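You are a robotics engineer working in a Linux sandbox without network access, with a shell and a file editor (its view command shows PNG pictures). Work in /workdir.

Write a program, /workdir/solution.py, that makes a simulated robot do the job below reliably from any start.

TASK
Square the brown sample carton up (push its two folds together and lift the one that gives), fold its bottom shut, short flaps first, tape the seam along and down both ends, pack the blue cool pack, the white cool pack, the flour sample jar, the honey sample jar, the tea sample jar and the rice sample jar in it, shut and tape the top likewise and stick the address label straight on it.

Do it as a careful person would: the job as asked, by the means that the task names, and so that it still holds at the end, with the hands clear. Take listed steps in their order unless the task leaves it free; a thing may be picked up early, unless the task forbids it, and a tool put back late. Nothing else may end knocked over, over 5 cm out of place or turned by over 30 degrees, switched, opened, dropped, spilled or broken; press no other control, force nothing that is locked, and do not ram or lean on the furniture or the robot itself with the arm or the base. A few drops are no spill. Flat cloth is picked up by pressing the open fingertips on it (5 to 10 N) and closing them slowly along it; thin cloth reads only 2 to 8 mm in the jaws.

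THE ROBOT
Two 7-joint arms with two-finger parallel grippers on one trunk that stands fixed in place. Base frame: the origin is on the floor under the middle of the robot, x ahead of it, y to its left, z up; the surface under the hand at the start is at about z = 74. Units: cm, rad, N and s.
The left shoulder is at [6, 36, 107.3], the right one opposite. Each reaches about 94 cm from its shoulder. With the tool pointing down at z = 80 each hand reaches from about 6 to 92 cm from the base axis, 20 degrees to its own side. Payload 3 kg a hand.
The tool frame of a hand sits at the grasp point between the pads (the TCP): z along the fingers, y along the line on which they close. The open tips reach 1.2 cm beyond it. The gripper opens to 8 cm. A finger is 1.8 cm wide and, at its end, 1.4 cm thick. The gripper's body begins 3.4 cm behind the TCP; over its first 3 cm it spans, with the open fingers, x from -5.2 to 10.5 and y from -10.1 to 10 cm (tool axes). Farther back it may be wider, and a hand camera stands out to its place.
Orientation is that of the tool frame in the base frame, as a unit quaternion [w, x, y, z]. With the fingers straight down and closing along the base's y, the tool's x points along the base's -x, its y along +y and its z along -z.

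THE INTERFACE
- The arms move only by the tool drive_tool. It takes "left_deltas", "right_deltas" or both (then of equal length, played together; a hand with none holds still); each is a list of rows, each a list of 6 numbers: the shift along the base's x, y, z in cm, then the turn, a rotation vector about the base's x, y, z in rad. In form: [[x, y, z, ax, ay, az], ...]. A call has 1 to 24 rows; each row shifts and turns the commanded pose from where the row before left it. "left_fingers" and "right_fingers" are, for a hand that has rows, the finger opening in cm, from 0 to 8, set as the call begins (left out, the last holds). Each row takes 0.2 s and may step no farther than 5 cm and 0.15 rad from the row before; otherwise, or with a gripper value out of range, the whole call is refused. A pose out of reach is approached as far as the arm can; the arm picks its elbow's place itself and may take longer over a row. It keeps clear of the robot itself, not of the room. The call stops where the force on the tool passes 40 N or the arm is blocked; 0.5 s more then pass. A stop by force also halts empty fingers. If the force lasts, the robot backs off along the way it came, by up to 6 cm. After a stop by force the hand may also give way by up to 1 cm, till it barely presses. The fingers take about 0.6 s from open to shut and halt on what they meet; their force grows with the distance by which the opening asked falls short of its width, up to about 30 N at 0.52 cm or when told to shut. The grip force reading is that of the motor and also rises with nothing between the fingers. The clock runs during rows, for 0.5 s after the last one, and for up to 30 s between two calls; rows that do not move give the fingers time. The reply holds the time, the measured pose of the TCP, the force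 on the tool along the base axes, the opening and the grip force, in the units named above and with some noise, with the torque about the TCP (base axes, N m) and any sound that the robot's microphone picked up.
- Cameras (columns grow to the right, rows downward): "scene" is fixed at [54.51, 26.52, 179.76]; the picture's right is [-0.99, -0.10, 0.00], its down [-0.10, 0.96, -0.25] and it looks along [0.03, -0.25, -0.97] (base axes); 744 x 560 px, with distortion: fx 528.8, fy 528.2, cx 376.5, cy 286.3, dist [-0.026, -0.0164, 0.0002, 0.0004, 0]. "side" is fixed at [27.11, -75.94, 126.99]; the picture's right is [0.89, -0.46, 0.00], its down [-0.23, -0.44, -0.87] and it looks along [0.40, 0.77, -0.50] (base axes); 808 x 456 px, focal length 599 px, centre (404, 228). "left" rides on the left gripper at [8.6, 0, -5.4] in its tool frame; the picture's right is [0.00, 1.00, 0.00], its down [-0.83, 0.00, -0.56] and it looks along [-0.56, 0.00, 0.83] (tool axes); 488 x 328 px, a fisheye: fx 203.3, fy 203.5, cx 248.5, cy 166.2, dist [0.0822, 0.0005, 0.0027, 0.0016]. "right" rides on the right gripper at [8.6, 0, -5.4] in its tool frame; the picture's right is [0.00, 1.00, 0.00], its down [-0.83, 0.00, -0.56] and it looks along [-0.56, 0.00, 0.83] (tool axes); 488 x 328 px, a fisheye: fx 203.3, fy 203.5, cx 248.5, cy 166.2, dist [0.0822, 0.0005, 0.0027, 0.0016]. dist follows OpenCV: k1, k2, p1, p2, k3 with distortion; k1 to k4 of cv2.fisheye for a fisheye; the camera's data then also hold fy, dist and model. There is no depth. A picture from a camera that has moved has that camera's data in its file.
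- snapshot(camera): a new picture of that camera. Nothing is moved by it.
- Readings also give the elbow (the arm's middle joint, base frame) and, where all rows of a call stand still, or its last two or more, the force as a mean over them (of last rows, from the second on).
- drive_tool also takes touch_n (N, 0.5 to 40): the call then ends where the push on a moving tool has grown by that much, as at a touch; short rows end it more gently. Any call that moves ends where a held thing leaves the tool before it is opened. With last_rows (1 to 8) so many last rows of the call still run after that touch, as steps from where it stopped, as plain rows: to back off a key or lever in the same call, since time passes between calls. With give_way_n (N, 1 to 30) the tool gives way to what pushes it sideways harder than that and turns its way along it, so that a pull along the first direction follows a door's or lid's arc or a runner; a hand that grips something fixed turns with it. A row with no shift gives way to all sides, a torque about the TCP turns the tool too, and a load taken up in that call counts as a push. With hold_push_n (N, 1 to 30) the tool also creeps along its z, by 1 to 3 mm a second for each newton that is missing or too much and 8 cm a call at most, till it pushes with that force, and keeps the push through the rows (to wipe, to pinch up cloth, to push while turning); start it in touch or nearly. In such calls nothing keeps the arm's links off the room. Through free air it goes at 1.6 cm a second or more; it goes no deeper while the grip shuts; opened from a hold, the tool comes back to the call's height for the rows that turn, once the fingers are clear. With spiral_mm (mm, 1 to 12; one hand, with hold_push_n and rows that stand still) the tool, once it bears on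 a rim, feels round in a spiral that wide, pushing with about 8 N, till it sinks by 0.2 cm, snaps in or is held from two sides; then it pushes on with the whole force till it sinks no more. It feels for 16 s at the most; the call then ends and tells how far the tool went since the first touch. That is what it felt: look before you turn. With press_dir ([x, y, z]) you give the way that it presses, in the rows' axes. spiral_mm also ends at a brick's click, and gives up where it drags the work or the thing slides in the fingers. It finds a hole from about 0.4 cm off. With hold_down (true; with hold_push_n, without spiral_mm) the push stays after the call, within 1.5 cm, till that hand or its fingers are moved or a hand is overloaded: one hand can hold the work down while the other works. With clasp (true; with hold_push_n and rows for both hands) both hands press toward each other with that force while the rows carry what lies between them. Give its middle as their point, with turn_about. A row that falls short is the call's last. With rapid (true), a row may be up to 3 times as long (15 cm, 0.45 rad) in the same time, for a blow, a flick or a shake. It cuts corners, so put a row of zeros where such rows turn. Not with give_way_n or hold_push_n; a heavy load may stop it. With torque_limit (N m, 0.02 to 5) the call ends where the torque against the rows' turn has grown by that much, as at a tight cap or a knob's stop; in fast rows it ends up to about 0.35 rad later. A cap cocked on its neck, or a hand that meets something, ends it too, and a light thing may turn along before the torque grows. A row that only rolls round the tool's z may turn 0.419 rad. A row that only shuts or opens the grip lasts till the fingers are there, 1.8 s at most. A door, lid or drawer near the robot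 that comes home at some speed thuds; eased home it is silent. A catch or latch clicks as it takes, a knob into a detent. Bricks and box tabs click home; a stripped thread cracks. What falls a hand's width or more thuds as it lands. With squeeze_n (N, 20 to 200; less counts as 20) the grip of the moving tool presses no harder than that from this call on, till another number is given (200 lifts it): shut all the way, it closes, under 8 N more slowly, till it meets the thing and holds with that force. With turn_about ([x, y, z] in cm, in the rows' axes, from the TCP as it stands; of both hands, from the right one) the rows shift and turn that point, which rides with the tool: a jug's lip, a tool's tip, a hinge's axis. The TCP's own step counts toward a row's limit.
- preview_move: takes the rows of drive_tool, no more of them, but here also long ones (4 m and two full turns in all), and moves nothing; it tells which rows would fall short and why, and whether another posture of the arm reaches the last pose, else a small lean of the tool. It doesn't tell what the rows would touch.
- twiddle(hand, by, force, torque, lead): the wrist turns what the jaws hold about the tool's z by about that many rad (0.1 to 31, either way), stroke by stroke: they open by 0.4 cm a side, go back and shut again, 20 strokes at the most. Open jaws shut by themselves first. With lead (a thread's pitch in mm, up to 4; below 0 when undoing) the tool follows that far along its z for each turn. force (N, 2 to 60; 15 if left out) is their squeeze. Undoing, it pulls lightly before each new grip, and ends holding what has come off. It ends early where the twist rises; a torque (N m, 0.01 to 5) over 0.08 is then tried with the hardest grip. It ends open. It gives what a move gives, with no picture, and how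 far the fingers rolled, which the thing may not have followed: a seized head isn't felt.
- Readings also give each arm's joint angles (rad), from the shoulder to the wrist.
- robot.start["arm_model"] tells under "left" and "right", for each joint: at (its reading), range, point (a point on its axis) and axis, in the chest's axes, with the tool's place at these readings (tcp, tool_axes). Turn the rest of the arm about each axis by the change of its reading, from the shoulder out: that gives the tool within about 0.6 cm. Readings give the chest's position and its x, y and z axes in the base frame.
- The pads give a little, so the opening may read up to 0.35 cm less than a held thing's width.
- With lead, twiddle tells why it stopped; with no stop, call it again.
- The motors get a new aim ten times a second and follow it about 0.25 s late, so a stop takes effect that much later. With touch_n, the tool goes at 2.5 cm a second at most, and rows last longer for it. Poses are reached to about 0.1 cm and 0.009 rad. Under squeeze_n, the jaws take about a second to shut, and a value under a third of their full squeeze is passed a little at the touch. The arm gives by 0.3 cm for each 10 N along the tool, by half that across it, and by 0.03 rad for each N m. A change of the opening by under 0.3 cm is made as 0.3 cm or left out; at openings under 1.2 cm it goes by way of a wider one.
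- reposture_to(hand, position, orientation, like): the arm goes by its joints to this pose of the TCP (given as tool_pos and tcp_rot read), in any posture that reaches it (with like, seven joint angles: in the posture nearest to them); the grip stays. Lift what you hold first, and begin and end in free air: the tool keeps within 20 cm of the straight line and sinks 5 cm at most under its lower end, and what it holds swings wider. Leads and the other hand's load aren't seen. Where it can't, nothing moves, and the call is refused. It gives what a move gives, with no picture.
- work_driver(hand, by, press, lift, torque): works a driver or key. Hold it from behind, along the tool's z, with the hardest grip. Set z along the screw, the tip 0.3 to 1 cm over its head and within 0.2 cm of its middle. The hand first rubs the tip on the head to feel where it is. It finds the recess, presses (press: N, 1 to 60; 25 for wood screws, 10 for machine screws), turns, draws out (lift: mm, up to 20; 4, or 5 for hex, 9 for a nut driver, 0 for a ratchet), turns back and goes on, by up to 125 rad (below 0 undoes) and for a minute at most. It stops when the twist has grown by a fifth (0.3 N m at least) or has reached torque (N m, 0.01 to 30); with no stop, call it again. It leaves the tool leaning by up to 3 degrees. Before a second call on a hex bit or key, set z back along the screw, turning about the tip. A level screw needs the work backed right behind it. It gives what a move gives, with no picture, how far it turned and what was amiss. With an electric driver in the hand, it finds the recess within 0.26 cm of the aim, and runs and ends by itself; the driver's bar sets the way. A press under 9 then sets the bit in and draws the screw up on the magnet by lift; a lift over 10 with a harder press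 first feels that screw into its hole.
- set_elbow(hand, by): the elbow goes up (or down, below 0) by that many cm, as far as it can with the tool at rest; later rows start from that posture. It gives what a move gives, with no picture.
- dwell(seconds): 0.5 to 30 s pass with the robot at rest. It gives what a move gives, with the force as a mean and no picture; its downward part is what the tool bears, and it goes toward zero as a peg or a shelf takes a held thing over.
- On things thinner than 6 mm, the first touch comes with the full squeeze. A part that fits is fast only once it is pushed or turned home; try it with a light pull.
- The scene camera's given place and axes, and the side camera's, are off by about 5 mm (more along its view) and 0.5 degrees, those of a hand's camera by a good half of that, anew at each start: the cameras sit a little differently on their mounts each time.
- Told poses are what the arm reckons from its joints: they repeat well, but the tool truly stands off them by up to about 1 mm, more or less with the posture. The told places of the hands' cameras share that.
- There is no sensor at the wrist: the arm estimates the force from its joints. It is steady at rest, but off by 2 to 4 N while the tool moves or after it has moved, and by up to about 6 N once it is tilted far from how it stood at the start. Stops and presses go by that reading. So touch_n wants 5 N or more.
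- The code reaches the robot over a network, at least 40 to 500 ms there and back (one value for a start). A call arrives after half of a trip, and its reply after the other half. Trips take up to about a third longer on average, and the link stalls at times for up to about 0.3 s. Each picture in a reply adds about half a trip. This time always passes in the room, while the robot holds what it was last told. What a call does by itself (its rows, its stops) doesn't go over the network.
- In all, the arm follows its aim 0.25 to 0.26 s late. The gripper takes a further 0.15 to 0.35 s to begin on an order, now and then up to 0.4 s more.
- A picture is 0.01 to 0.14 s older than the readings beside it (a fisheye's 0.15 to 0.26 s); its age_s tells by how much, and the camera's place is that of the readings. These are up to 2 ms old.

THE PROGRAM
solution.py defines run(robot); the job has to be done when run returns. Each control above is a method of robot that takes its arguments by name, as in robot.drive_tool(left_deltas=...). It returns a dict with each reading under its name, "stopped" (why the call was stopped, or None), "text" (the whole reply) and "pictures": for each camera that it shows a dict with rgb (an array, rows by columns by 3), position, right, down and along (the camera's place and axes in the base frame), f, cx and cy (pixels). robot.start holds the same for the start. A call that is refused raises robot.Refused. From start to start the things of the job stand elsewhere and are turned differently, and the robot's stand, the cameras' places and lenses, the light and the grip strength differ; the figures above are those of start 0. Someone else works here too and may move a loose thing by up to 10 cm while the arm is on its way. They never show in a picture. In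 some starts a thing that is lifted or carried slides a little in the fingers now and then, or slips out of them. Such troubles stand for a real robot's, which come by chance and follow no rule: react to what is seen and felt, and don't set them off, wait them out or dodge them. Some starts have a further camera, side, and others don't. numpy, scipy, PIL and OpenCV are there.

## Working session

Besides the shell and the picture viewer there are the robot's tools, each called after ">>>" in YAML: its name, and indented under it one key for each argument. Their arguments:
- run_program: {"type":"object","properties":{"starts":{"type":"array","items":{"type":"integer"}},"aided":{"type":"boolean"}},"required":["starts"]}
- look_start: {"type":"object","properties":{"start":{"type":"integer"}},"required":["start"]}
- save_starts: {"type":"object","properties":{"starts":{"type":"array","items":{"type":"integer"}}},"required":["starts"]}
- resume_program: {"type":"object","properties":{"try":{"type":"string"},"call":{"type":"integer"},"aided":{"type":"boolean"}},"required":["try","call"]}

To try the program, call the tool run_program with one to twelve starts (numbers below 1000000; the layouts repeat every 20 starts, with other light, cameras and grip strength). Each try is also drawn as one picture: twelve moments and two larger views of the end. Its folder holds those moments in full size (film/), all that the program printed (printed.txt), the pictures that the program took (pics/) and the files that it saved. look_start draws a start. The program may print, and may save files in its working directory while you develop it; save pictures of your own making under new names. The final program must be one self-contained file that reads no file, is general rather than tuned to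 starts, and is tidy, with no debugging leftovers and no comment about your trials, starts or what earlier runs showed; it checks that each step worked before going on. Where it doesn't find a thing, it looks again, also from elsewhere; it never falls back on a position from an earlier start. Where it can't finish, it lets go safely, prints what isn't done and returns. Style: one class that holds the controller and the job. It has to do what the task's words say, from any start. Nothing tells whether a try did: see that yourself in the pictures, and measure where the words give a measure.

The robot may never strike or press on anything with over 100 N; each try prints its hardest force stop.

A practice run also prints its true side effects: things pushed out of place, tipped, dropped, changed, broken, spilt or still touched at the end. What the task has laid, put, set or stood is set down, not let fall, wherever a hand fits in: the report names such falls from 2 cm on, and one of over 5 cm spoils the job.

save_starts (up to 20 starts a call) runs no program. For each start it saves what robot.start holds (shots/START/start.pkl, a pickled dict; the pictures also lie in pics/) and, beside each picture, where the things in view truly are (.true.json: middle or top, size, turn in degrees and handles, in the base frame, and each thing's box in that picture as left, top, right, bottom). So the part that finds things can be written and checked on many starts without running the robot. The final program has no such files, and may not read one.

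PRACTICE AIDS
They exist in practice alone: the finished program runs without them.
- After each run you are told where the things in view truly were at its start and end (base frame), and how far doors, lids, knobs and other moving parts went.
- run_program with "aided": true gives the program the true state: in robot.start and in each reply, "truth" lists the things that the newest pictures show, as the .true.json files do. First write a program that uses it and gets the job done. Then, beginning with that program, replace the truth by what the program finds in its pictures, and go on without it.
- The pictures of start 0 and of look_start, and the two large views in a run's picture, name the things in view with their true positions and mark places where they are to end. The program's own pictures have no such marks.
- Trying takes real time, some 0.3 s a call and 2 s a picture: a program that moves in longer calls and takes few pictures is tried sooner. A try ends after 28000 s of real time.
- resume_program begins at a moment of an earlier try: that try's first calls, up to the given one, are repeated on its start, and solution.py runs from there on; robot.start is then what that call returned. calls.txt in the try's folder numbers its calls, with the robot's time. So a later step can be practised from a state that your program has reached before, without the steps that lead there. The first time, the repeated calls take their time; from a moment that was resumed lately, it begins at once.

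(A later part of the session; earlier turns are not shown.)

```bash
cd /workdir/dev; ./lq 075_start166 label 200 | head -50; cd /workdir/runs; for d in 075_*; do echo "## $d" $(grep -A14 GABLE $d/log.txt | grep -E 'note carton' | cut -c16-100 | tr '\n' '|'); done
```

```text
== label at call 639 qL [ 0.2 -0.4  0.   2.4  0.   1.1  0.2] qR [-0.3 -0.4  0.   2.4  0.   1.1 -0.3]
640 L[51.2,14.9,106.0] F[-1,1,1] w8.0 R[48.0,-48.0,110.0] F[2,1,2] w8.0
641 L[51.2,14.7,102.0] F[-1,0,0] w8.0
   note spot label 0.64 [55.9 14.7 -2.2] None err [ 0.3 -0.  -0.2] 
643 L[51.2,14.7,105.9] F[-1,0,-1] w8.0
644 L[52.9,14.6,106.0] F[-1,2,-1] w8.0 R[48.0,-48.0,110.0] F[0,1,1] w8.0
645 L[52.9,14.8,102.1] F[-1,1,0] w8.0
   note spot label 0.6 [55.8 14.6 -1.5] None err [ 0.3 -0.2  0.5] 
647 L[52.9,14.7,106.0] F[-1,1,-1] w8.0
648 L[58.9,14.6,106.0] F[-1,1,1] w8.0 R[48.0,-48.0,110.0] F[1,0,2] w8.0
649 L[58.9,14.7,102.0] F[0,0,0] w8.0
   note spot label 0.64 [55.6 14.7 -2.2] None err [ 0.1 -0.  -0.2] 
   note spot label 1 [55.7 14.6 -1.8] None err [ 0.2 -0.1  0.2] 
651 L[59.0,14.7,106.0] F[-1,1,-1] w8.0
652 L[51.5,14.7,106.0] F[0,1,0] w8.0 R[48.0,-48.0,110.0] F[0,0,2] w8.0
653 L[47.5,14.8,97.3] F[-2,-1,2] w8.0 R[48.0,-48.0,110.0] F[0,0,1] w8.0
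654 L[49.3,14.8,84.1] F[-3,-1,0] w4.0
655 L[51.6,14.8,83.7] F[-2,-1,1] w4.0
656 L[51.4,14.8,83.9] F[-2,-2,1] w0.0g30 | stopped in row 1 (left hand): the force on the tool passed its limit at 40 N (the readings are from after the stop)
Mishap: stopped in row 1 (left hand): the force on the tool passed its limit at 40 N (the readings are from after the stop)
657 L[51.4,14.8,83.9] F[-1,-1,2] w0.0g31 R[48.0,-48.0,110.0] F[0,0,2] w8.0
658 R[48.0,-48.0,110.0] F[0,0,2] w8.0
659 R[48.0,-48.0,113.0] F[0,0,0] w8.0
   MOVED label [56.3 14.7 81.7] -> [56.3 14.7 82.2] yaw -91.0 tilt 5
660 L[51.4,14.8,83.9] F[-2,-2,1] w2.5
   MOVED label [56.3 14.7 82.2] -> [56.2 14.7 81.5] yaw -91.0 tilt 0
661 L[49.1,14.9,85.7] F[-2,-1,1] w2.5
662 R[48.0,-48.0,113.0] F[0,0,2] w8.0
663 L[49.1,14.8,105.9] F[-2,-1,1] w2.5
664 L[49.1,14.8,110.0] F[-2,-1,1] w2.5 R[48.0,-48.0,113.0] F[-1,0,1] w8.0
665 L[49.0,14.8,110.0] F[-3,0,2] w2.5 R[48.0,-48.0,109.9] F[0,0,3] w8.0
666 L[48.0,28.0,110.0] F[-1,1,-1] w2.5 R[48.0,-48.0,110.0] F[1,0,2] w8.0
667 L[48.0,28.0,110.0] F[0,1,0] w2.5 R[32.7,-16.0,108.6] F[1,1,1] w8.0
668 R[32.7,-16.0,108.6] F[0,0,1] w8.0
670 L[48.0,28.0,110.0] F[-1,1,0] w2.5 R[64.7,-4.4,108.6] F[-2,-2,2] w8.0
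671 R[64.6,-4.3,108.6] F[0,-1,1] w8.0
   note carton 0.57 [ 0.36  0.1  -0.16] true [ 0.3 -0.2  0. ]
673 R[64.6,-4.4,110.0] F[-1,1,1] w8.0
674 L[48.0,28.0,110.0] F[-1,1,0] w2.5 R[48.0,-48.0,110.0] F[0,1,1] w8.0
675 L[51.6,14.6,106.0] F[-1,1,1] w2.5 R[48.0,-48.1,110.0] F[0,0,2] w8.0
676 L[51.7,14.8,102.0] F[-1,2,0] w8.0
   note spot label 0.64 [55.9 14.6 -1.5] None err [ 0.4 -0.1 -0.5] 
678 L[51.7,14.8,106.0] F[0,1,-2] w8.0
679 L[52.9,14.6,106.0] F[-1,2,0] w8.0 R[48.0,-48.0,110.0] F[1,0,1] w8.0
680 L[52.9,14.6,102.1] F[-1,1,-1] w8.0
   note spot label 0.57 [55.7 14.6 -2. ] None err [ 0.2 -0.1 -1. ] 
682 L[52.9,14.6,106.1] F[-2,0,0] w8.0
683 L[58.9,14.6,106.0] F[-2,1,0] w8.0 R[48.0,-48.0,110.0] F[-1,1,2] w8.0
684 L[58.9,14.6,102.0] F[-1,2,1] w8.0
   note spot label 0.63 [55.6 14.7 -1.8] None err [ 0.2 -0.  -0.8] 
## 075_start140 0.49 [ 0.01 0.1 -0.26] true [0.1 0. 0. ]|0.52 [0.17 0.46 0.19] true [ 0.2 -0.1 0. ]|
## 075_start141 0.5 [ 0.19 -0.02 -0.01] true [ 0.3 -0.1 0. ]|0.52 [0.08 0.31 0.1 ] true [ 0. -0.2 0. ]|
## 075_start150 0.64 [ 0.01 -0.33 0.41] true [ 0.2 -0.3 0. ]|0.66 [ 0.21 -0.21 0.94] true [ 0.1 -0.3 0. ]|
## 075_start152 0.58 [ 0.12 -0.2 0.41] true [ 0.1 -0.1 0. ]|0.62 [ 0.28 -0.24 0.87] true [ 0.2 -0.2 0. ]|
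## 075_start153 0.52 [-0.1 0.15 0.27] true [0.2 0. 0. ]|0.57 [ 0.16 -0.1 1.81] true [ 0.2 -0.2 1. ]|
## 075_start154 0.51 [ 0.22 -0.23 0.66] true [ 0.2 -0.5 0. ]|0.55 [0.22 0.01 0.81] true [ 0.1 -0.3 0. ]|
## 075_start155 0.77 [ 0.19 -0.12 0.28] true [ 0.2 -0.1 0. ]|0.79 [ 0.12 -0.22 0.64] true [ 0. -0.2 1. ]|
## 075_start156 0.51 [-0.22 0.05 0.58] true [ 0. -0.2 0. ]|0.55 [0. 0.15 0.81] true [ 0.1 -0.2 0. ]|
## 075_start157 0.5 [-0.01 -0.2 0.49] true [ 0.2 -0.5 0. ]|0.54 [0.09 0.04 1.17] true [ 0.4 -0.2 0. ]|
## 075_start158 0.63 [ 0.09 -0.04 -0.41] true [0.4 0. 0. ]|0.66 [ 0.23 -0.32 0.14] true [-0.1 -0.4 0. ]|
## 075_start159 0.62 [ 0.06 0.01 -0.2 ] true [0.3 0. 0. ]|0.65 [ 0.21 -0.13 0.25] true [ 0.4 -0.2 0. ]|
## 075_start166 0.56 [0.03 0.28 0.02] true [0. 0. 0.]|0.56 [ 0.34 0.06 -0.12] true [ 0.3 -0.1 0. ]|
```

```bash
cd /workdir/dev; cat src/10_ctl.py; cat src/80_dev.py | head -110
```

```text
class Packer:
    """Controls the two arms and does the job."""

    def __init__(self, robot):
        self.robot = robot
        self.now = robot.start
        self.aim = {hand: self.pose(hand) for hand in HANDS}
        self.arms, self.chest = robot.start['arm_model'], vec(*robot.start['chest position'])
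        self.heard = ''
        self.mounts = {hand: 0 * X for hand in HANDS}  # how far the hands' cameras sit from their told places
        self.edge, self.back, self.wall = 22, 112, 53
        self.work_place = self.tape_place = self.gun_home = self.gun_park = None
        self.places = {}  # x, y and heading of the things on the table
        self.fallen = {}  # things that have slipped, with the tilt at which they lie
        self.held = {}    # for a hand, its load and the pose in which it took that
        self.middle, self.yaw, self.level = None, WORK, BOTTOM_UP
        self.shape = None  # the carton's half length, half width and height while it is a plain block
        self.floor = None  # the colours in the open carton at the last look
        self.taped = set()  # the stretches of the seam on which the tape has taken hold
        self.label_side, self.label = 0, None
        self.gun_taken, self.gun_turn, self.gun_sunk, self.gun_reach = None, np.eye(3), 0, 0

    # ------------------------------------------------------------------ moving and feeling

    def pose(self, hand):
        w, x, y, z = self.now[hand + '_tcp_rot']
        return vec(*self.now[hand + '_tool_pos']), Rotation.from_quat([x, y, z, w]).as_matrix()

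    def force(self, hand):
        return vec(*self.now[hand + '_force'])

    def width(self, hand):
        return self.now[hand + '_gripper_width']

    def call(self, name, **args):
        """Uses one of the robot's controls, and keeps track of what is heard and of what slips from the hands."""
        try:
            reply = getattr(self.robot, name)(**args)
        except self.robot.Refused as refusal:
            raise Trouble(refusal) from None
        if 'left_tool_pos' in reply:
            self.now = reply
        self.heard += ''.join(line for line in reply['text'].splitlines() if line.startswith('heard'))
        for hand, (thing, *_) in list(self.held.items()):
            if f'{hand} hand): the held thing left' in reply['text'] or self.width(hand) < 1 and thing != 'label':
                del self.held[hand]
                if thing != 'label':
                    self.places[thing], self.fallen[thing] = vec(*self.pose(hand)[0][:2], self.places[thing][2]), 0
                raise Trouble(f'the {thing} has slipped')
        return reply

    def move(self, left=None, right=None, step=4., turn=.14, grip=None, roughly=False, **options):
        """Drives the hands through equally many poses (None keeps that part). Tells whether a touch ended it."""
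        paths = {hand: path for hand, path in zip(HANDS, (left, right)) if path}
        rows, ends = {hand: [] for hand in paths}, {hand: [] for hand in paths}
        last = dict(self.aim)
        for poses in zip(*paths.values()):
            legs = {}
            for hand, (p, axes) in zip(paths, poses):
                p0, axes0 = last[hand]
                last[hand] = (p0 if p is None else p, axes0 if axes is None else axes)
                legs[hand] = (p0, axes0, last[hand][0] - p0, Rotation.from_matrix(last[hand][1] @ axes0.T).as_rotvec())
            count = max(1, *(int(np.ceil(max(np.linalg.norm(shift) / step, np.linalg.norm(spin) / turn) - 1e-6))
                             for _, _, shift, spin in legs.values()))
            for hand, (p0, axes0, shift, spin) in legs.items():
                for k in range(1, count + 1):
                    rows[hand].append((np.r_[shift, spin] / count).tolist())
                    ends[hand].append((p0 + shift * k / count,
                                       Rotation.from_rotvec(spin * k / count).as_matrix() @ axes0))
        fingers = {hand + '_fingers': min(float(width), 8) for hand, width in (grip or {}).items()}
        for first in range(0, len(next(iter(rows.values()))), ROWS):
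            reply = self.call('drive_tool', **{hand + '_deltas': rows[hand][first:first + ROWS] for hand in paths},
                              **fingers, **options)
            for hand in paths:
                self.aim[hand] = ends[hand][first:first + ROWS][-1]
            short = 'out of reach' in reply['text'] and any(
                np.linalg.norm(self.aim[hand][0] - self.pose(hand)[0]) > .6 for hand in paths)
            if reply['stopped'] or 'out of reach' in reply['text']:
                self.aim.update({hand: self.pose(hand) for hand in (HANDS if reply['stopped'] else paths)})
            if 'as much as was asked' in (reply['stopped'] or ''):
                return True
            if reply['stopped'] or short and not roughly:
                raise Trouble(reply['stopped'] or 'a pose is out of reach')
        return False

    def go(self, hand, *poses, width=None, **options):
        return self.move(**{hand: poses}, grip=None if width is None else {hand: width}, **options)

    def shift(self, hand, by, **options):
        return self.go(hand, (self.aim[hand][0] + by, None), **options)

    def both(self, poses, **options):
        return self.move([pair[0] for pair in poses], [pair[1] for pair in poses], **options)

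    def grip(self, hand, width, **options):
        self.go(hand, *[(None, None)] * 4, width=width, **options)
        return self.width(hand)

    def wait(self, seconds):
        self.call('dwell', seconds=seconds)

    def press(self, hand, way, newtons, reach, stiffness=45., rest=None):
        """Moves along a way in short steps till the hand pushes that hard. Tells whether it meets something."""
        rest = self.force(hand) if rest is None else rest
        gone = 0
        for _ in range(int(reach / .08) + 1):
            lacking = newtons + (self.force(hand) - rest) @ way
            if lacking < 1 or gone >= reach:
                break
            step = float(np.clip(lacking / stiffness, .08, .4))
            self.go(hand, (self.aim[hand][0] + step * way, None), (None, None))
            gone += step
        return (rest - self.force(hand)) @ way > .7 * newtons

    def retire(self, *hands):
        """Lifts hands clear and takes them to the side."""
        rests = {hand: vec(48, 28 if hand == 'left' else -48, 110) for hand in hands}
        hands = [hand for hand in HANDS[::-1] if hand in rests and np.linalg.norm(self.aim[hand][0] - rests[hand]) > 1]
        if any(self.aim[hand][0][2] < 109 for hand in hands):
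            self.move(**{hand: [self.rise(hand, 110)] for hand in hands}, roughly=True)
        for hand in hands:
            self.carry(hand, rests[hand])

    def carry(self, hand, p, spin=180., pitch=0., height=HIGH):
        """Takes a hand over the table to a place, with the camera toward a heading and the elbow up.

        In a plain move the elbow would drift sideways as the wrist turns, and there is a wall beside it.
        """
        if self.aim[hand][0][2] < height - .5:
            self.go(hand, self.rise(hand, height), roughly=True)
        side = 1 if hand == 'left' else -1
        inward = np.arctan2(36 - side * p[1], p[0] - 6)
        self.swing(hand, self.in_reach(hand, *p[:2], max(p[2], height)), leaning(heading(spin), pitch, heading(spin)),
                   [inward, .2, 0, 2, 0, 1, inward + side * np.radians(spin - 180)])

    @staticmethod
    def in_reach(hand, x, y, z):
        """The place at that height and nearest to x and y that a hand reaches with its fingers down."""
        shoulder = vec(6, 36 if hand == 'left' else -36, z)
        offset = vec(x, y, z) - shoulder
        return shoulder + offset * min(1, np.sqrt(79.5 ** 2 - (z - 86) ** 2) / np.linalg.norm(offset))

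    def posture(self, hand, p, axes, like):
        """Joint angles for a pose that are like the given ones, but keep the elbow off the wall.

        Close to its shoulder the arm swings its elbow further out to whichever side it is on.
        """
        def misfit(joints):
            tcp, tool, outmost = self.arm(hand, joints)
            return np.r_[tcp - p, 30 * Rotation.from_matrix(tool @ axes.T).as_rotvec(), .2 * (joints - like),
                         max(outmost - bound, 0)]

        bound = np.interp(np.hypot(p[0] - 6, p[1] - 36), [28, 29.5], [38, self.wall - 4])
        low, high = np.array(self.arms[hand]['range']).T + [[.06], [-.06]]
        return optimize.least_squares(misfit, np.clip(like, low, high), bounds=(low, high), max_nfev=40).x

    def swing(self, hand, p, axes, like, splits=1):
        """Takes a hand to a pose by the arm's joints; in two legs, if the robot finds no way there in one."""
        joints = self.posture(hand, p, axes, like)
        try:
            reply = self.call('reposture_to', hand=hand, position=p.tolist(), like=joints.tolist(),
                              orientation=np.roll(Rotation.from_matrix(axes).as_quat(), 1).tolist())
        except Trouble as trouble:
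            if not splits or 'no way' not in str(trouble):
                raise
            halfway = (joints + self.now[hand + '_joint angles']) / 2
            self.swing(hand, (self.aim[hand][0] + p) / 2, self.arm(hand, halfway)[1], halfway, splits - 1)
            return self.swing(hand, p, axes, joints, splits - 1)
        self.aim[hand] = self.pose(hand)
        if reply['stopped']:
            raise Trouble(reply['stopped'])

    def arm(self, hand, joints):
        """The tool's place and axes at these joint angles, and the greatest y that the elbow's housing reaches."""
        model = self.arms[hand]
        turn, shift, hinges = np.eye(3), self.chest, []
        for point, axis, change in zip(np.array(model['point']), np.array(model['axis']), joints - vec(*model['at'])):
            hinges.append((turn @ point + shift, turn @ axis))
            turn = turn @ rot(axis, np.degrees(change))
            shift = hinges[-1][0] - turn @ point
        elbow, axis = hinges[3]
        return turn @ model['tcp'] + shift, turn @ np.array(model['tool_axes']).T, elbow[1] + 7.2 * abs(axis[1]) + 6.3

    def rise(self, hand, z):
        """The pose of a hand, raised to at least that height."""
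        p, axes = self.aim[hand]
        return vec(p[0], p[1], max(p[2], z)), axes

    def set_down(self, hand, p, axes):
        """Lowers a hand's load toward a pose till it stands, and lets go of it."""
        heights = [min(self.aim[hand][0][2], most) for most in (HIGH, p[2] + 8)]
        self.go(hand, *[(self.in_reach(hand, *p[:2], z), axes) for z in heights], step=3, turn=.1)
        self.go(hand, (p, axes), step=.5, touch_n=14)
        self.grip(hand, self.width(hand) + 3)
        del self.held[hand]
        self.shift(hand, 20 * Z)

    def let_go(self):
        """Takes the hands off the work, and puts back what they carry unless it sticks to them."""
        self.aim = {hand: self.pose(hand) for hand in HANDS}
        self.wait(2)
        for hand in HANDS[::-1]:
            if hand not in self.held:
                self.grip(hand, max(self.width(hand), 2.5), roughly=True)
            fingers = self.aim[hand][1][:, 2]
            taping = hand == 'right' and hand in self.held and fingers[2] > -.5
            self.shift(hand, -(18 if taping else 3) * fingers, step=1.5, roughly=True)
        if self.aim['left'][0][1] < self.aim['right'][0][1]:  # the arms are crossed
            self.go('left', self.rise('left', self.level + 12), roughly=True)
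            self.shift('left', 22 * Y, roughly=True)
        for hand in HANDS[::-1]:
            self.go(hand, self.rise(hand, HIGH), roughly=True)
        for hand, (name, p, axes) in list(self.held.items()):
            if name != 'label':
                self.carry(hand, p, bearing(axes[:, 0]) % 360)
                self.set_down(hand, p, axes)
        self.retire(*HANDS)

    # ------------------------------------------------------------------ the carton's frame

    @property
    def along(self):
        """The carton's long axis, toward its left or far end."""
        return heading(self.yaw)

    @property
    def across(self):
        """The carton's short axis, toward its near or left side."""
        return heading(self.yaw + 90)

    def at(self, along, across, z):
        return vec(*self.middle[:2], z) + along * self.along + across * self.across


import re, pickle, base64, time, json
np.set_printoptions(precision=2, suppress=True, linewidth=200)
_LOG = open('log.txt', 'w')
def print(*a, **k):
    _LOG.write(' '.join(str(x) for x in a) + '\n'); _LOG.flush()
ROWS = CFG.get('rows', 24)
class Dev(Packer):
    n = 0; stops = 0; stage = ''; shots = 0
    def __init__(self, robot):
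        if CFG.get('state'): robot.start.setdefault('arm_model', None)
        super().__init__(robot)
    def note(self, *a):
        if a[0] == 'spot' and a[3] is not None:
            t = self.seen.get(a[1].replace('flat', 'brown sample').replace('tape', 'red tape').replace('label', 'address label'))
            if t:
                c, w = vec(*t['centre'][:2], 0), t['yaw']
                tp = {'flat carton': c + 8.5 * heading(w) + (w + 90) * Z, 'tape gun': placed(vec(3.52, 1.02, w), [*c[:2], w]), 'label': c - .75 * heading(w + 90) + (w + 90) * Z}.get(a[1], c + (w + 90) * Z)
                e = a[3] - tp; e[2] = 0 if 'jar' in a[1] else (e[2] + 90) % 180 - 90
                a = (*a[:3], a[3].round(1), a[4], 'err', e.round(1), 'BAD' if a[2] > THINGS[a[1]][0] and (np.linalg.norm(e[:2]) > 1 or abs(e[2]) > 5) else '')
        if a[0] == 'carton':
            t = self.T('inside')
            if t: a = (*a, 'true', vec(*(vec(*t['top']) - self.middle)[:2], (t['yaw'] - self.yaw + 90) % 180 - 90).round(1))
        if a[0] == 'strip':
            self.strip = getattr(self, 'strip', []) + [a[3]]
            if len(self.strip) < 12: return
            a = ('strip', np.array(self.strip)); self.strip = []
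        print('   note', *a)
    seen = {}; was = {}
    def T(self, name, reply=None):
        for t in (reply or self.now).get('truth') or []:
            if t['name'].endswith(name): return t
    def brief(self):
        o = []
        for t in self.now.get('truth') or []:
            n = t['name'].replace('brown sample carton', '').strip()
            if 'moves' in t:
                k = ''.join(w[0] if w != 'back' else 'k' for w in n.split()[:2])
                if abs(t['now']) > 1.5 and k not in ('kw', 'rw') and not (self.level == TOP_UP and k[1] in 'bw'): o.append(k + f"={t['now']:.0f}")
            elif 'gun' in n and 2 < self.width('right') < 3.2 and self.now['right_gripper_force'] > 8:
                p, axes = self.pose('right'); o.append(f"G{((vec(*t['centre']) - p) @ axes).round(1).tolist()}t{t['tilt']}")
            elif n == '': o.append(f"C{t['centre']}y{t['yaw']:.0f}t{t['tilt']}")
        return ' '.join(sorted(o))
    def call(self, name, **args):
        if self.n - self.base > CFG.get('budget', 900) or self.stops > 7: raise SystemExit('budget')
        q0 = np.array(self.now['left_joint angles']); self.n += 1; r = super().call(name, **args)
        for t in r.get('truth') or []: self.seen[t['name']] = t
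        if name != 'snapshot':
            hands = [self.pose(h)[0] for h in HANDS if .02 < self.width(h) < 5.2 and r[h + '_gripper_force'] > 8]
            for t in r.get('truth') or []:
                if 'centre' in t and 'moves' not in t and not re.search('wall|flap|inside', t['name']) and ('carton' not in t['name'] or self.stage in ('survey', 'park')):
                    c = vec(*t['centre']); o = self.was.get(t['name'])
                    held = any(np.linalg.norm(h - c) < 14 for h in hands)
                    if o is not None and not held and (np.linalg.norm(c - o[0]) > .45 or abs(t.get('tilt', 0) - o[1]) > 10):
                        print('   MOVED', t['name'], o[0], '->', c, 'yaw', t['yaw'], 'tilt', t.get('tilt'))
                    if o is None or not held: self.was[t['name']] = (c, t.get('tilt', 0))
        self.stops += 'passed its limit' in str(r.get('stopped')) or 'blocked' in str(r.get('stopped'))
        if name == 'snapshot':
            self.shots += 1
            pickle.dump({'pic': r['pictures'][args['camera']], 'read': {k: v for k, v in self.now.items() if k != 'pictures'}, 'truth': r.get('truth'), 'box': (self.middle, self.yaw, self.level), 'shape': self.shape, 'places': dict(self.places), 'table': (self.edge, self.wall)},
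                        open(f"{self.n:03d}_{self.stage}_{args['camera']}.pkl", 'wb'))
            return r
        out = f"[{self.n}] {r['t']:.0f}s {self.stage}"
        for h in HANDS:
            if h + '_deltas' in args or name != 'drive_tool':
                q = np.array(r[h + '_joint angles']); rg = np.array(self.robot.start['arm_model'][h]['range']) if 'arm_model' in self.robot.start else None
                mg = np.minimum(q - LO, HI - q)
                out += f" {h[0].upper()}{self.pose(h)[0].round(1).tolist()} F{self.force(h).round(0).astype(int).tolist()} w{self.width(h):.1f}"
                if r[h + '_gripper_force'] > 8: out += f"g{r[h + '_gripper_force']:.0f}"
                if h == 'left':
                    gap = min(self.wall - self.arm(h, q + k * (q0 - q))[2] for k in (np.linspace(0, .9, 10) if name == 'reposture_to' else [0]))
                    if gap < 2.5: out += f" elb{gap:.1f}"
                if mg.min() < .2: out += f" !q{mg.argmin() + 1}:{q[mg.argmin()]:.2f}"
        out += ' ' + self.brief()
        for line in r['text'].split('\n'):
            if line and not line.startswith(('t:', 'left_', 'right_', 'chest', 'left joints allow', 'right joints allow', 'stops so far')): out += ' | ' + line[:170]
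        print(out.replace(', ', ',').replace('heard: ', '~'))
        return r
    def snap(self, camera):
        try: return self.call('snapshot', camera=camera)
        except Trouble: return self.call('snapshot', camera='scene')
    def true_box(self):
        t = self.T('inside')
        if t and self.middle is not None:
            d = vec(*t['top']) - self.at(0, 0, 0); print('   box off', np.round([d @ self.along, d @ self.across, (t['yaw'] - self.yaw + 90) % 180 - 90], 1), self.middle[:2])
    def run(self):
        self.base = 0; first = None
        if CFG.get('state'):
            st = pickle.loads(base64.b64decode(CFG['state'])); self.__dict__.update(st); self.base = self.n; first = st['stage']
        try:
            for name, (_, step) in zip('survey park square stand standc bottom tape flip place blue white flour honey tea rice top tape2 label rub'.split(), self.steps()):
                if first and name != first: continue
                first = None; self.stage = name
                st = {k: v for k, v in self.__dict__.items() if k not in ('robot', 'now', 'base')}
                pickle.dump(st, open(f'state_{name}.pkl', 'wb'))
                print(f'== {name} at call {self.n}', 'qL', np.round(self.now['left_joint angles'], 1), 'qR', np.round(self.now['right_joint angles'], 1))
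                if name in CFG['check']:
                    keep = self.middle, self.yaw, self.shape; self.shape = END, SIDE, self.level; print('   GABLE', self.brief())
                    with suppress(Trouble): self.check_carton()
                    self.middle, self.yaw, self.shape = keep
                self.attempt(step)
                self.true_box()
                if name == CFG.get('until'): break
        except Stuck as e:
            print('TROUBLE', e); self.stage = 'giveup'; self.stops = 0; self.give_up()
        except Exception:
            import traceback; print(traceback.format_exc())
        self.stage = 'end'; self.snap('side')
LO = np.array([-2.86, -1.73, -2.86, .1, -2.86, -.58, -3.65]); HI = np.array([2.86, 1.73, 2.86, 3.04, 2.86, 3.12, 2.08])
```

```bash
cd /workdir/runs; ls 075_start166 | grep -v pkl; for d in 075_start152 075_start166; do grep -h -i -E 'hardest|stops so far' $d/*.txt | tail -2 | cut -c1-200; done; cd /workdir/dev; ./b final; awk 'length>120' ../solution.py; wc -l ../solution.py; cp ../solution.py final_b.py; cp -r src src_ctx13; grep -n -i -E 'note|debug|trial|start [0-9]' ../solution.py | head
```

```text
calls.txt
film
film.png
log.txt
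pics
printed.txt
solution.py
1580 ../solution.py
549:        """Notes where a thing is, if one of the charts shows it. Tells whether one does."""
1001:        """Notes how the gun has turned and sunk in the fingers since it was taken. Tells whether it is fit for use."""
1489:        """Notes the place and heading of the label on the carton."""
```

>>> run_program:
  starts: [172,173,174,175,176,177,178,179,180,181,182,183]

```text
start 172: the program ran to its end; ended at 1341 s after 668 calls; force stops 0; side effects: none; picture: runs/076_start172/film.png
truly, at the start (base frame, cm): brown sample carton middle [59.0, -8.5, 74.2], turned -90.0 degrees; blue cool pack middle [51.0, 21.5, 75.2], turned 58.0 degrees; brown sample carton inside top [54.5, -8.5, 82.8], turned -90.0 degrees; white cool pack middle [67.6, 32.5, 75.2], turned 92.0 degrees; flour sample jar middle [50.7, 12.0, 76.0], turned -178.0 degrees; honey sample jar middle [56.4, 34.5, 76.0], turned 139.0 degrees; tea sample jar middle [61.7, 8.4, 76.0], turned 8.0 degrees; rice sample jar middle [62.0, 24.7, 76.0], turned -114.0 degrees; address label middle [72.0, 16.5, 81.5], turned -90.0 degrees; brown sample carton left bottom flap middle [50.0, -5.0, 74.9], turned to 0.0 degrees (shut 90.0, open 0.0); brown sample carton front bottom flap middle [49.6, -8.5, 74.2], turned to 0.0 degrees (shut 90.0, open 0.0); brown sample carton left wall middle [59.0, -5.0, 74.9], turned to 2.0 degrees (shut 90.0, open 0.0); brown sample carton back bottom flap middle [49.6, -25.5, 75.2], turned to 0.0 degrees (shut 90.0, open 0.0); label feeder middle [74.6, 16.5, 77.7], turned -90.0 degrees; brown sample carton right bottom flap middle [50.0, -29.0, 74.5], turned to -0.0 degrees (shut 90.0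, open 0.0); brown sample carton back wall middle [59.0, -25.5, 75.2], turned to 178.0 degrees (shut 90.0, open 0.0)
truly, at the end (base frame, cm): brown sample carton middle [54.2, -11.0, 79.2], turned 20.0 degrees; blue cool pack middle [66.9, -19.9, 75.9], turned 12.0 degrees; brown sample carton inside top [57.1, -19.1, 74.8], turned 20.0 degrees; white cool pack middle [49.7, -25.6, 75.9], turned 24.0 degrees; flour sample jar middle [64.8, -12.1, 76.8], turned 106.0 degrees; honey sample jar middle [60.4, -13.7, 76.8], turned 66.0 degrees; tea sample jar middle [54.6, -15.8, 76.4], turned -67.0 degrees; rice sample jar middle [57.8, -21.4, 76.4], turned -3.0 degrees; address label middle [56.1, -15.0, 84.5], turned -70.0 degrees; red tape gun middle [60.6, -52.4, 76.9], turned 7.0 degrees; brown sample carton left top flap middle [49.7, -21.8, 83.9], turned to 89.9 degrees (shut 90.0, open 0.0); brown sample carton back top flap middle [58.6, -23.3, 84.3], turned to 89.8 degrees (shut 90.0, open 0.0); brown sample carton back wall middle [60.0, -27.3, 79.2], turned to 90.1 degrees (shut 90.0, open 0.0); brown sample carton left wall middle [45.6, -23.3, 79.2], turned to 89.9 degrees (shut 90.0, open 0.0); brown sample carton front top flap middle [55.6, -15.0, 84.3], turned to 90.1 degrees (shut 90.0, open 0.0); label feeder middle [74.6, 16.5, 77.7], turned -90.0 degrees
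truly, parts that move: brown sample carton left bottom flap turns from 90 (shut) to 0 (open) degrees: 0 at the start, 0 to 146.2 on the way, 89.7 at the end; brown sample carton front bottom flap turns from 90 (shut) to 0 (open) degrees: 0 at the start, 0 to 90.3 on the way, 90 at the end; brown sample carton left wall turns from 90 (shut) to 0 (open) degrees: 2 at the start, 2 to 135 on the way, 89.9 at the end; brown sample carton back bottom flap turns from 90 (shut) to 0 (open) degrees: 0 at the start, -0.1 to 90.3 on the way, 90 at the end; brown sample carton right bottom flap turns from 90 (shut) to 0 (open) degrees: -0 at the start, -0 to 146.7 on the way, 89.7 at the end; brown sample carton back wall turns from 90 (shut) to 0 (open) degrees: 178 at the start, 45 to 178 on the way, 90.1 at the end; brown sample carton left top flap turns from 90 (shut) to 0 (open) degrees: 0 at the start, -1.5 to 116.3 on the way, 89.9 at the end; brown sample carton right wall turns from 90 (shut) to 0 (open) degrees: 2 at the start, 2 to 135 on the way, 89.9 at the end
Mishap: the tape gun has slipped
The carton is packed, taped and labelled.

start 173: the program ran to its end; ended at 1364 s after 642 calls; force stops 0; side effects: none; picture: runs/076_start173/film.png
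truly, at the start (base frame, cm): brown sample carton middle [52.1, -3.8, 74.2], turned -106.0 degrees; blue cool pack middle [36.4, 37.3, 75.2], turned -161.0 degrees; brown sample carton inside top [47.8, -2.6, 82.8], turned -106.0 degrees; white cool pack middle [48.1, 31.8, 75.2], turned 47.0 degrees; flour sample jar middle [45.3, 15.9, 76.0], turned 37.0 degrees; honey sample jar middle [35.3, 14.3, 76.0], turned 147.0 degrees; tea sample jar middle [54.0, 20.6, 76.0], turned 178.0 degrees; rice sample jar middle [35.6, 24.7, 76.0], turned 118.0 degrees; address label middle [63.4, 23.7, 81.5], turned -68.0 degrees; brown sample carton left wall middle [53.1, -0.4, 74.9], turned to 2.0 degrees (shut 90.0, open 0.0); brown sample carton left bottom flap middle [44.4, 2.0, 74.9], turned to 0.0 degrees (shut 90.0, open 0.0); brown sample carton front bottom flap middle [43.1, -1.2, 74.2], turned to 0.0 degrees (shut 90.0, open 0.0); label feeder middle [65.8, 24.6, 77.7], turned -68.0 degrees; brown sample carton back wall middle [47.5, -20.1, 75.2], turned to 178.0 degrees (shut 90.0, open 0.0); brown sample carton left top flap middle [61.7, -2.9, 74.9], turned to 0.0 degrees (shut 90.0, open 0.0); brown sample carton back bottom flap middle [38.4, -17.6, 75.2], turned to 0.0 degrees (shut 90.0, open 0.0)
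truly, at the end (base frame, cm): brown sample carton middle [54.4, -11.1, 79.2], turned 20.0 degrees; blue cool pack middle [66.9, -19.8, 75.9], turned -172.0 degrees; brown sample carton inside top [57.4, -19.2, 74.8], turned 20.0 degrees; white cool pack middle [49.9, -25.3, 75.9], turned 22.0 degrees; flour sample jar middle [64.8, -11.7, 76.8], turned -30.0 degrees; honey sample jar middle [60.4, -13.4, 76.8], turned 84.0 degrees; tea sample jar middle [54.7, -15.7, 76.4], turned 88.0 degrees; rice sample jar middle [58.1, -21.4, 76.4], turned 48.0 degrees; address label middle [55.6, -15.3, 84.5], turned -69.0 degrees; red tape gun middle [49.8, -47.9, 76.9], turned 1.0 degrees; brown sample carton left top flap middle [50.1, -21.9, 83.9], turned to 89.8 degrees (shut 90.0, open 0.0); label feeder middle [65.8, 24.6, 77.7], turned -68.0 degrees; brown sample carton back top flap middle [59.0, -23.3, 84.3], turned to 89.7 degrees (shut 90.0, open 0.0); brown sample carton back wall middle [60.5, -27.4, 79.2], turned to 90.3 degrees (shut 90.0, open 0.0); brown sample carton left wall middle [46.0, -23.4, 79.2], turned to 89.7 degrees (shut 90.0, open 0.0); brown sample carton front top flap middle [55.9, -15.1, 84.3], turned to 90.1 degrees (shut 90.0, open 0.0)
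truly, parts that move: brown sample carton left wall turns from 90 (shut) to 0 (open) degrees: 2 at the start, 2 to 135 on the way, 89.7 at the end; brown sample carton left bottom flap turns from 90 (shut) to 0 (open) degrees: 0 at the start, 0 to 144.7 on the way, 89.7 at the end; brown sample carton front bottom flap turns from 90 (shut) to 0 (open) degrees: 0 at the start, 0 to 90.3 on the way, 90 at the end; brown sample carton back wall turns from 90 (shut) to 0 (open) degrees: 178 at the start, 45 to 178 on the way, 90.3 at the end; brown sample carton left top flap turns from 90 (shut) to 0 (open) degrees: 0 at the start, -1.5 to 116.4 on the way, 89.8 at the end; brown sample carton back bottom flap turns from 90 (shut) to 0 (open) degrees: 0 at the start, 0 to 90.3 on the way, 90 at the end; brown sample carton right top flap turns from 90 (shut) to 0 (open) degrees: -0 at the start, -1.5 to 116.2 on the way, 89.8 at the end; brown sample carton right wall turns from 90 (shut) to 0 (open) degrees: 2 at the start, 2 to 135 on the way, 89.7 at the end
The carton is packed, taped and labelled.

start 174: the program ran to its end; ended at 1220 s after 627 calls; force stops 0; side effects: none; picture: runs/076_start174/film.png
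truly, at the start (base frame, cm): brown sample carton middle [57.4, -4.8, 74.2], turned -75.0 degrees; blue cool pack middle [37.0, 25.8, 75.2], turned 110.0 degrees; brown sample carton inside top [53.1, -5.9, 82.8], turned -75.0 degrees; white cool pack middle [58.1, 35.1, 75.2], turned 52.0 degrees; flour sample jar middle [35.1, 7.3, 76.0], turned -38.0 degrees; honey sample jar middle [51.8, 24.7, 76.0], turned 35.0 degrees; tea sample jar middle [45.0, 16.7, 76.0], turned -22.0 degrees; rice sample jar middle [42.4, 39.9, 76.0], turned -35.0 degrees; address label middle [67.6, 21.3, 81.5], turned -121.0 degrees; brown sample carton back wall middle [61.8, -21.2, 75.2], turned to 178.0 degrees (shut 90.0, open 0.0); brown sample carton back top flap middle [70.9, -18.8, 75.2], turned to 0.0 degrees (shut 90.0, open 0.0); brown sample carton right wall middle [62.7, -24.6, 74.5], turned to 2.0 degrees (shut 90.0, open 0.0); brown sample carton front top flap middle [66.5, -2.4, 74.2], turned to 0.0 degrees (shut 90.0, open 0.0); brown sample carton right top flap middle [71.4, -22.3, 74.5], turned to -0.0 degrees (shut 90.0, open 0.0); brown sample carton left wall middle [56.5, -1.4, 74.9], turned to 2.0 degrees (shut 90.0, open 0.0); brown sample carton left top flap middle [65.2, 0.9, 74.9], turned to 0.0 degrees (shut 90.0, open 0.0)
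truly, at the end (base frame, cm): brown sample carton middle [54.3, -11.0, 79.2], turned 20.0 degrees; blue cool pack middle [67.3, -18.8, 75.9], turned 20.0 degrees; brown sample carton inside top [57.3, -19.1, 74.8], turned 20.0 degrees; white cool pack middle [49.8, -24.9, 75.9], turned 20.0 degrees; flour sample jar middle [65.0, -12.0, 76.8], turned -112.0 degrees; honey sample jar middle [60.3, -13.4, 76.8], turned -38.0 degrees; tea sample jar middle [54.4, -15.9, 76.6], turned -90.0 degrees; rice sample jar middle [58.0, -21.5, 76.4], turned -105.0 degrees; address label middle [55.4, -15.5, 84.5], turned -70.0 degrees; red tape gun middle [54.6, -45.3, 76.9], turned -1.0 degrees; brown sample carton left top flap middle [49.9, -21.8, 83.9], turned to 89.8 degrees (shut 90.0, open 0.0); brown sample carton back top flap middle [58.9, -23.2, 84.3], turned to 89.8 degrees (shut 90.0, open 0.0); brown sample carton back wall middle [60.3, -27.3, 79.2], turned to 90.4 degrees (shut 90.0, open 0.0); brown sample carton left wall middle [45.9, -23.3, 79.2], turned to 89.6 degrees (shut 90.0, open 0.0); label feeder middle [69.8, 19.9, 77.7], turned -121.0 degrees; brown sample carton front top flap middle [55.8, -15.0, 84.3], turned to 90.1 degrees (shut 90.0, open 0.0)
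truly, parts that move: brown sample carton back wall turns from 90 (shut) to 0 (open) degrees: 178 at the start, 45.8 to 178 on the way, 90.4 at the end; brown sample carton back top flap turns from 90 (shut) to 0 (open) degrees: 0 at the start, -6.8 to 90.3 on the way, 89.8 at the end; brown sample carton right wall turns from 90 (shut) to 0 (open) degrees: 2 at the start, 2 to 134.2 on the way, 89.6 at the end; brown sample carton front top flap turns from 90 (shut) to 0 (open) degrees: 0 at the start, -0.9 to 90.3 on the way, 90.1 at the end; brown sample carton right top flap turns from 90 (shut) to 0 (open) degrees: -0 at the start, -1.4 to 115.9 on the way, 89.8 at the end; brown sample carton left wall turns from 90 (shut) to 0 (open) degrees: 2 at the start, 2 to 132.4 on the way, 89.6 at the end; brown sample carton left top flap turns from 90 (shut) to 0 (open) degrees: 0 at the start, 0 to 117.1 on the way, 89.8 at the end; brown sample carton right bottom flap turns from 90 (shut) to 0 (open) degrees: -0 at the start, -0 to 145.4 on the way, 89.7 at the end
The carton is packed, taped and labelled.

start 175: the program ran to its end; ended at 738 s after 392 calls; force stops 0; side effects: none; picture: runs/076_start175/film.png
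truly, at the start (base frame, cm): brown sample carton middle [59.0, -7.8, 74.2], turned -66.0 degrees; blue cool pack middle [56.3, 13.4, 75.2], turned 92.0 degrees; brown sample carton inside top [54.9, -9.6, 82.8], turned -66.0 degrees; white cool pack middle [76.9, 39.1, 75.2], turned 73.0 degrees; flour sample jar middle [61.5, 34.0, 76.0], turned -92.0 degrees; honey sample jar middle [52.6, 30.7, 76.0], turned -69.0 degrees; tea sample jar middle [53.1, 42.2, 76.0], turned 6.0 degrees; rice sample jar middle [61.4, 26.5, 76.0], turned -107.0 degrees; address label middle [73.7, 20.3, 81.5], turned -68.0 degrees; brown sample carton left wall middle [57.6, -4.6, 74.9], turned to 2.0 degrees (shut 90.0, open 0.0); brown sample carton left bottom flap middle [49.4, -8.3, 74.9], turned to 0.0 degrees (shut 90.0, open 0.0); brown sample carton left top flap middle [65.7, -0.9, 74.9], turned to 0.0 degrees (shut 90.0, open 0.0); brown sample carton front bottom flap middle [50.5, -11.7, 74.2], turned to 0.0 degrees (shut 90.0, open 0.0); brown sample carton front top flap middle [67.5, -3.9, 74.2], turned to 0.0 degrees (shut 90.0, open 0.0); brown sample carton back wall middle [66.0, -23.2, 75.2], turned to 178.0 degrees (shut 90.0, open 0.0); brown sample carton back bottom flap middle [57.5, -27.1, 75.2], turned to 0.0 degrees (shut 90.0, open 0.0)
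truly, at the end (base frame, cm): brown sample carton middle [55.1, -12.0, 87.6], turned -159.0 degrees; blue cool pack middle [56.3, 13.4, 75.2], turned 92.0 degrees; brown sample carton inside top [58.1, -20.1, 92.1], turned -159.0 degrees; white cool pack middle [76.9, 39.1, 75.2], turned 73.0 degrees; flour sample jar middle [61.5, 34.0, 76.0], turned -92.0 degrees; honey sample jar middle [52.6, 30.7, 76.0], turned -69.0 degrees; tea sample jar middle [53.1, 42.2, 76.0], turned 6.0 degrees; rice sample jar middle [61.4, 26.5, 76.0], turned -107.0 degrees; address label middle [73.7, 20.3, 81.5], turned -68.0 degrees; brown sample carton left wall middle [69.3, -15.9, 87.6], turned to 87.8 degrees (shut 90.0, open 0.0); brown sample carton left bottom flap middle [65.2, -17.3, 92.4], turned to 89.3 degrees (shut 90.0, open 0.0); red tape gun middle [82.3, -21.4, 76.9], turned -135.0 degrees; brown sample carton left top flap middle [69.3, -15.9, 78.7], turned to -0.0 degrees (shut 90.0, open 0.0); brown sample carton back bottom flap middle [59.4, -25.2, 95.3], turned to 53.3 degrees (shut 90.0, open 0.0); brown sample carton back wall middle [60.6, -28.4, 87.6], turned to 92.2 degrees (shut 90.0, open 0.0); brown sample carton front bottom flap middle [56.3, -15.2, 95.3], turned to 53.3 degrees (shut 90.0, open 0.0)
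truly, parts that move: brown sample carton left wall turns from 90 (shut) to 0 (open) degrees: 2 at the start, 2 to 132.7 on the way, 87.8 at the end; brown sample carton left bottom flap turns from 90 (shut) to 0 (open) degrees: 0 at the start, 0 to 146.9 on the way, 89.3 at the end; brown sample carton left top flap turns from 90 (shut) to 0 (open) degrees: 0 at the start, 0 to 0 on the way, -0 at the end; brown sample carton front bottom flap turns from 90 (shut) to 0 (open) degrees: 0 at the start, 0 to 90.3 on the way, 53.3 at the end; brown sample carton front top flap turns from 90 (shut) to 0 (open) degrees: 0 at the start, 0 to 1.5 on the way, 1.5 at the end; brown sample carton back wall turns from 90 (shut) to 0 (open) degrees: 178 at the start, 47.3 to 178 on the way, 92.2 at the end; brown sample carton back bottom flap turns from 90 (shut) to 0 (open) degrees: 0 at the start, -0.1 to 90.3 on the way, 53.3 at the end; brown sample carton right bottom flap turns from 90 (shut) to 0 (open) degrees: -0 at the start, -0 to 144.8 on the way, 88.9 at the end
Mishap: the tape gun has slipped
Mishap: a pose is out of reach
Mishap: a pose is out of reach
Mishap: a pose is out of reach
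Mishap: a pose is out of reach
Mishap: a pose is out of reach
Mishap: a pose is out of reach
Mishap: a pose is out of reach
Mishap: a pose is out of reach
Mishap: a pose is out of reach
Mishap: a pose is out of reach
Mishap: a pose is out of reach
Given up, since a pose is out of reach. Not done: tape the bottom; turn the carton upright; set it ready for packing; pack the blue cool pack; pack the white cool pack; pack the flour sample jar; pack the honey sample jar; pack the tea sample jar; pack the rice sample jar; fold the top shut; tape the top; lay the label on; press the label on straight

start 176: the program ran to its end; ended at 1413 s after 679 calls; force stops 0; side effects: out rice was dropped, not set down; rice sample jar was let fall 7 cm into its place; picture: runs/076_start176/film.png
truly, at the start (base frame, cm): brown sample carton middle [50.7, -3.0, 74.2], turned -90.0 degrees; blue cool pack middle [44.0, 32.0, 75.2], turned -87.0 degrees; brown sample carton inside top [46.2, -3.0, 82.8], turned -90.0 degrees; white cool pack middle [68.6, 33.2, 75.2], turned 117.0 degrees; flour sample jar middle [38.9, 22.6, 76.0], turned -129.0 degrees; honey sample jar middle [50.1, 41.0, 76.0], turned -67.0 degrees; tea sample jar middle [53.5, 30.8, 76.0], turned 73.0 degrees; rice sample jar middle [58.3, 21.3, 76.0], turned 30.0 degrees; address label middle [67.0, 21.5, 81.5], turned -90.0 degrees; brown sample carton left top flap middle [59.7, 0.5, 74.9], turned to 0.0 degrees (shut 90.0, open 0.0); brown sample carton front top flap middle [60.1, -3.0, 74.2], turned to 0.0 degrees (shut 90.0, open 0.0); brown sample carton left wall middle [50.7, 0.5, 74.9], turned to 2.0 degrees (shut 90.0, open 0.0); label feeder middle [69.6, 21.5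, 77.7], turned -90.0 degrees; leaflet middle [92.9, -14.0, 87.3], turned -90.0 degrees; brown sample carton back top flap middle [60.1, -20.0, 75.2], turned to 0.0 degrees (shut 90.0, open 0.0); brown sample carton right top flap middle [59.7, -23.5, 74.5], turned to -0.0 degrees (shut 90.0, open 0.0)
truly, at the end (base frame, cm): brown sample carton middle [45.3, -20.1, 79.3], turned 90.0 degrees; blue cool pack middle [57.8, -11.0, 75.9], turned -97.0 degrees; brown sample carton inside top [54.0, -20.1, 74.8], turned 90.0 degrees; white cool pack middle [57.2, -29.4, 75.9], turned 92.0 degrees; flour sample jar middle [49.9, -10.4, 76.8], turned -131.0 degrees; honey sample jar middle [49.7, -15.1, 76.8], turned -71.0 degrees; tea sample jar middle [49.5, -21.3, 76.4], turned 72.0 degrees; rice sample jar middle [57.9, 23.5, 76.0], turned 28.0 degrees; address label middle [67.0, 21.5, 81.5], turned -90.0 degrees; brown sample carton left top flap middle [54.0, -32.3, 88.2], turned to -1.5 degrees (shut 90.0, open 0.0); red tape gun middle [55.6, -47.2, 76.9], turned 7.0 degrees; brown sample carton left wall middle [54.0, -32.2, 79.3], turned to 89.8 degrees (shut 90.0, open 0.0); brown sample carton front top flap middle [45.3, -20.1, 88.6], turned to 0.3 degrees (shut 90.0, open 0.0); brown sample carton back top flap middle [62.8, -20.0, 88.6], turned to -1.1 degrees (shut 90.0, open 0.0); label feeder middle [69.6, 21.5, 77.7], turned -90.0 degrees; brown sample carton left bottom flap middle [54.0, -27.9, 74.6], turned to 89.8 degrees (shut 90.0, open 0.0)
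truly, parts that move: brown sample carton left top flap turns from 90 (shut) to 0 (open) degrees: 0 at the start, -1.5 to 0 on the way, -1.5 at the end; brown sample carton front top flap turns from 90 (shut) to 0 (open) degrees: 0 at the start, -0.1 to 1.6 on the way, 0.3 at the end; brown sample carton left wall turns from 90 (shut) to 0 (open) degrees: 2 at the start, 2 to 133.5 on the way, 89.8 at the end; brown sample carton back top flap turns from 90 (shut) to 0 (open) degrees: 0 at the start, -1.1 to 1.1 on the way, -1.1 at the end; brown sample carton right top flap turns from 90 (shut) to 0 (open) degrees: -0 at the start, -0.8 to -0 on the way, -0.8 at the end; brown sample carton right wall turns from 90 (shut) to 0 (open) degrees: 2 at the start, 2 to 133.5 on the way, 89.8 at the end; brown sample carton right bottom flap turns from 90 (shut) to 0 (open) degrees: -0 at the start, -0 to 148.5 on the way, 89.8 at the end; brown sample carton back wall turns from 90 (shut) to 0 (open) degrees: 178 at the start, 46.5 to 178 on the way, 90.2 at the end
Mishap: the rice sample jar has slipped
Mishap: the rice sample jar was not found
Mishap: the rice sample jar was not found
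Mishap: the rice sample jar was not found
Mishap: the rice sample jar was not found
Mishap: the rice sample jar was not found
Given up, since the rice sample jar was not found. Not done: pack the rice sample jar; fold the top shut; tape the top; lay the label on; press the label on straight

start 177: the program ran to its end; ended at 1204 s after 611 calls; force stops 0; side effects: none; picture: runs/076_start177/film.png
truly, at the start (base frame, cm): brown sample carton middle [57.7, -13.2, 74.2], turned -87.0 degrees; blue cool pack middle [49.9, 30.4, 75.2], turned -24.0 degrees; brown sample carton inside top [53.2, -13.5, 82.8], turned -87.0 degrees; white cool pack middle [65.6, 26.9, 75.2], turned 33.0 degrees; flour sample jar middle [51.7, 7.8, 76.0], turned 167.0 degrees; honey sample jar middle [56.2, 19.1, 76.0], turned -14.0 degrees; tea sample jar middle [65.9, 14.2, 76.0], turned 39.0 degrees; rice sample jar middle [60.0, 41.8, 76.0], turned 97.0 degrees; address label middle [76.7, 14.9, 81.5], turned -88.0 degrees; brown sample carton left bottom flap middle [48.5, -10.2, 74.9], turned to 0.0 degrees (shut 90.0, open 0.0); brown sample carton left wall middle [57.5, -9.7, 74.9], turned to 2.0 degrees (shut 90.0, open 0.0); brown sample carton front bottom flap middle [48.3, -13.8, 74.2], turned to 0.0 degrees (shut 90.0, open 0.0); brown sample carton back bottom flap middle [49.4, -30.7, 75.2], turned to 0.0 degrees (shut 90.0, open 0.0); brown sample carton back wall middle [58.7, -30.1, 75.2], turned to 178.0 degrees (shut 90.0, open 0.0); brown sample carton left top flap middle [66.5, -9.1, 74.9], turned to 0.0 degrees (shut 90.0, open 0.0); brown sample carton front top flap middle [67.1, -12.6, 74.2], turned to 0.0 degrees (shut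 90.0, open 0.0)
truly, at the end (base frame, cm): brown sample carton middle [54.3, -11.1, 79.2], turned 20.0 degrees; blue cool pack middle [67.0, -19.7, 75.9], turned -169.0 degrees; brown sample carton inside top [57.4, -19.3, 74.8], turned 20.0 degrees; white cool pack middle [49.8, -25.3, 75.9], turned 21.0 degrees; flour sample jar middle [65.0, -12.0, 76.8], turned 100.0 degrees; honey sample jar middle [60.7, -13.9, 76.8], turned -83.0 degrees; tea sample jar middle [54.3, -16.1, 76.6], turned -31.0 degrees; rice sample jar middle [58.2, -21.6, 76.4], turned 56.0 degrees; address label middle [55.6, -15.0, 84.5], turned -70.0 degrees; brown sample carton left top flap middle [50.0, -22.0, 83.9], turned to 89.9 degrees (shut 90.0, open 0.0); brown sample carton back top flap middle [58.9, -23.3, 84.3], turned to 89.8 degrees (shut 90.0, open 0.0); brown sample carton back wall middle [60.4, -27.4, 79.2], turned to 90.2 degrees (shut 90.0, open 0.0); brown sample carton left wall middle [46.0, -23.5, 79.2], turned to 89.8 degrees (shut 90.0, open 0.0); red tape gun middle [66.7, -51.8, 76.9], turned 13.0 degrees; brown sample carton front top flap middle [55.8, -15.2, 84.3], turned to 90.1 degrees (shut 90.0, open 0.0); brown sample carton left bottom flap middle [50.0, -22.0, 74.5], turned to 89.7 degrees (shut 90.0, open 0.0)
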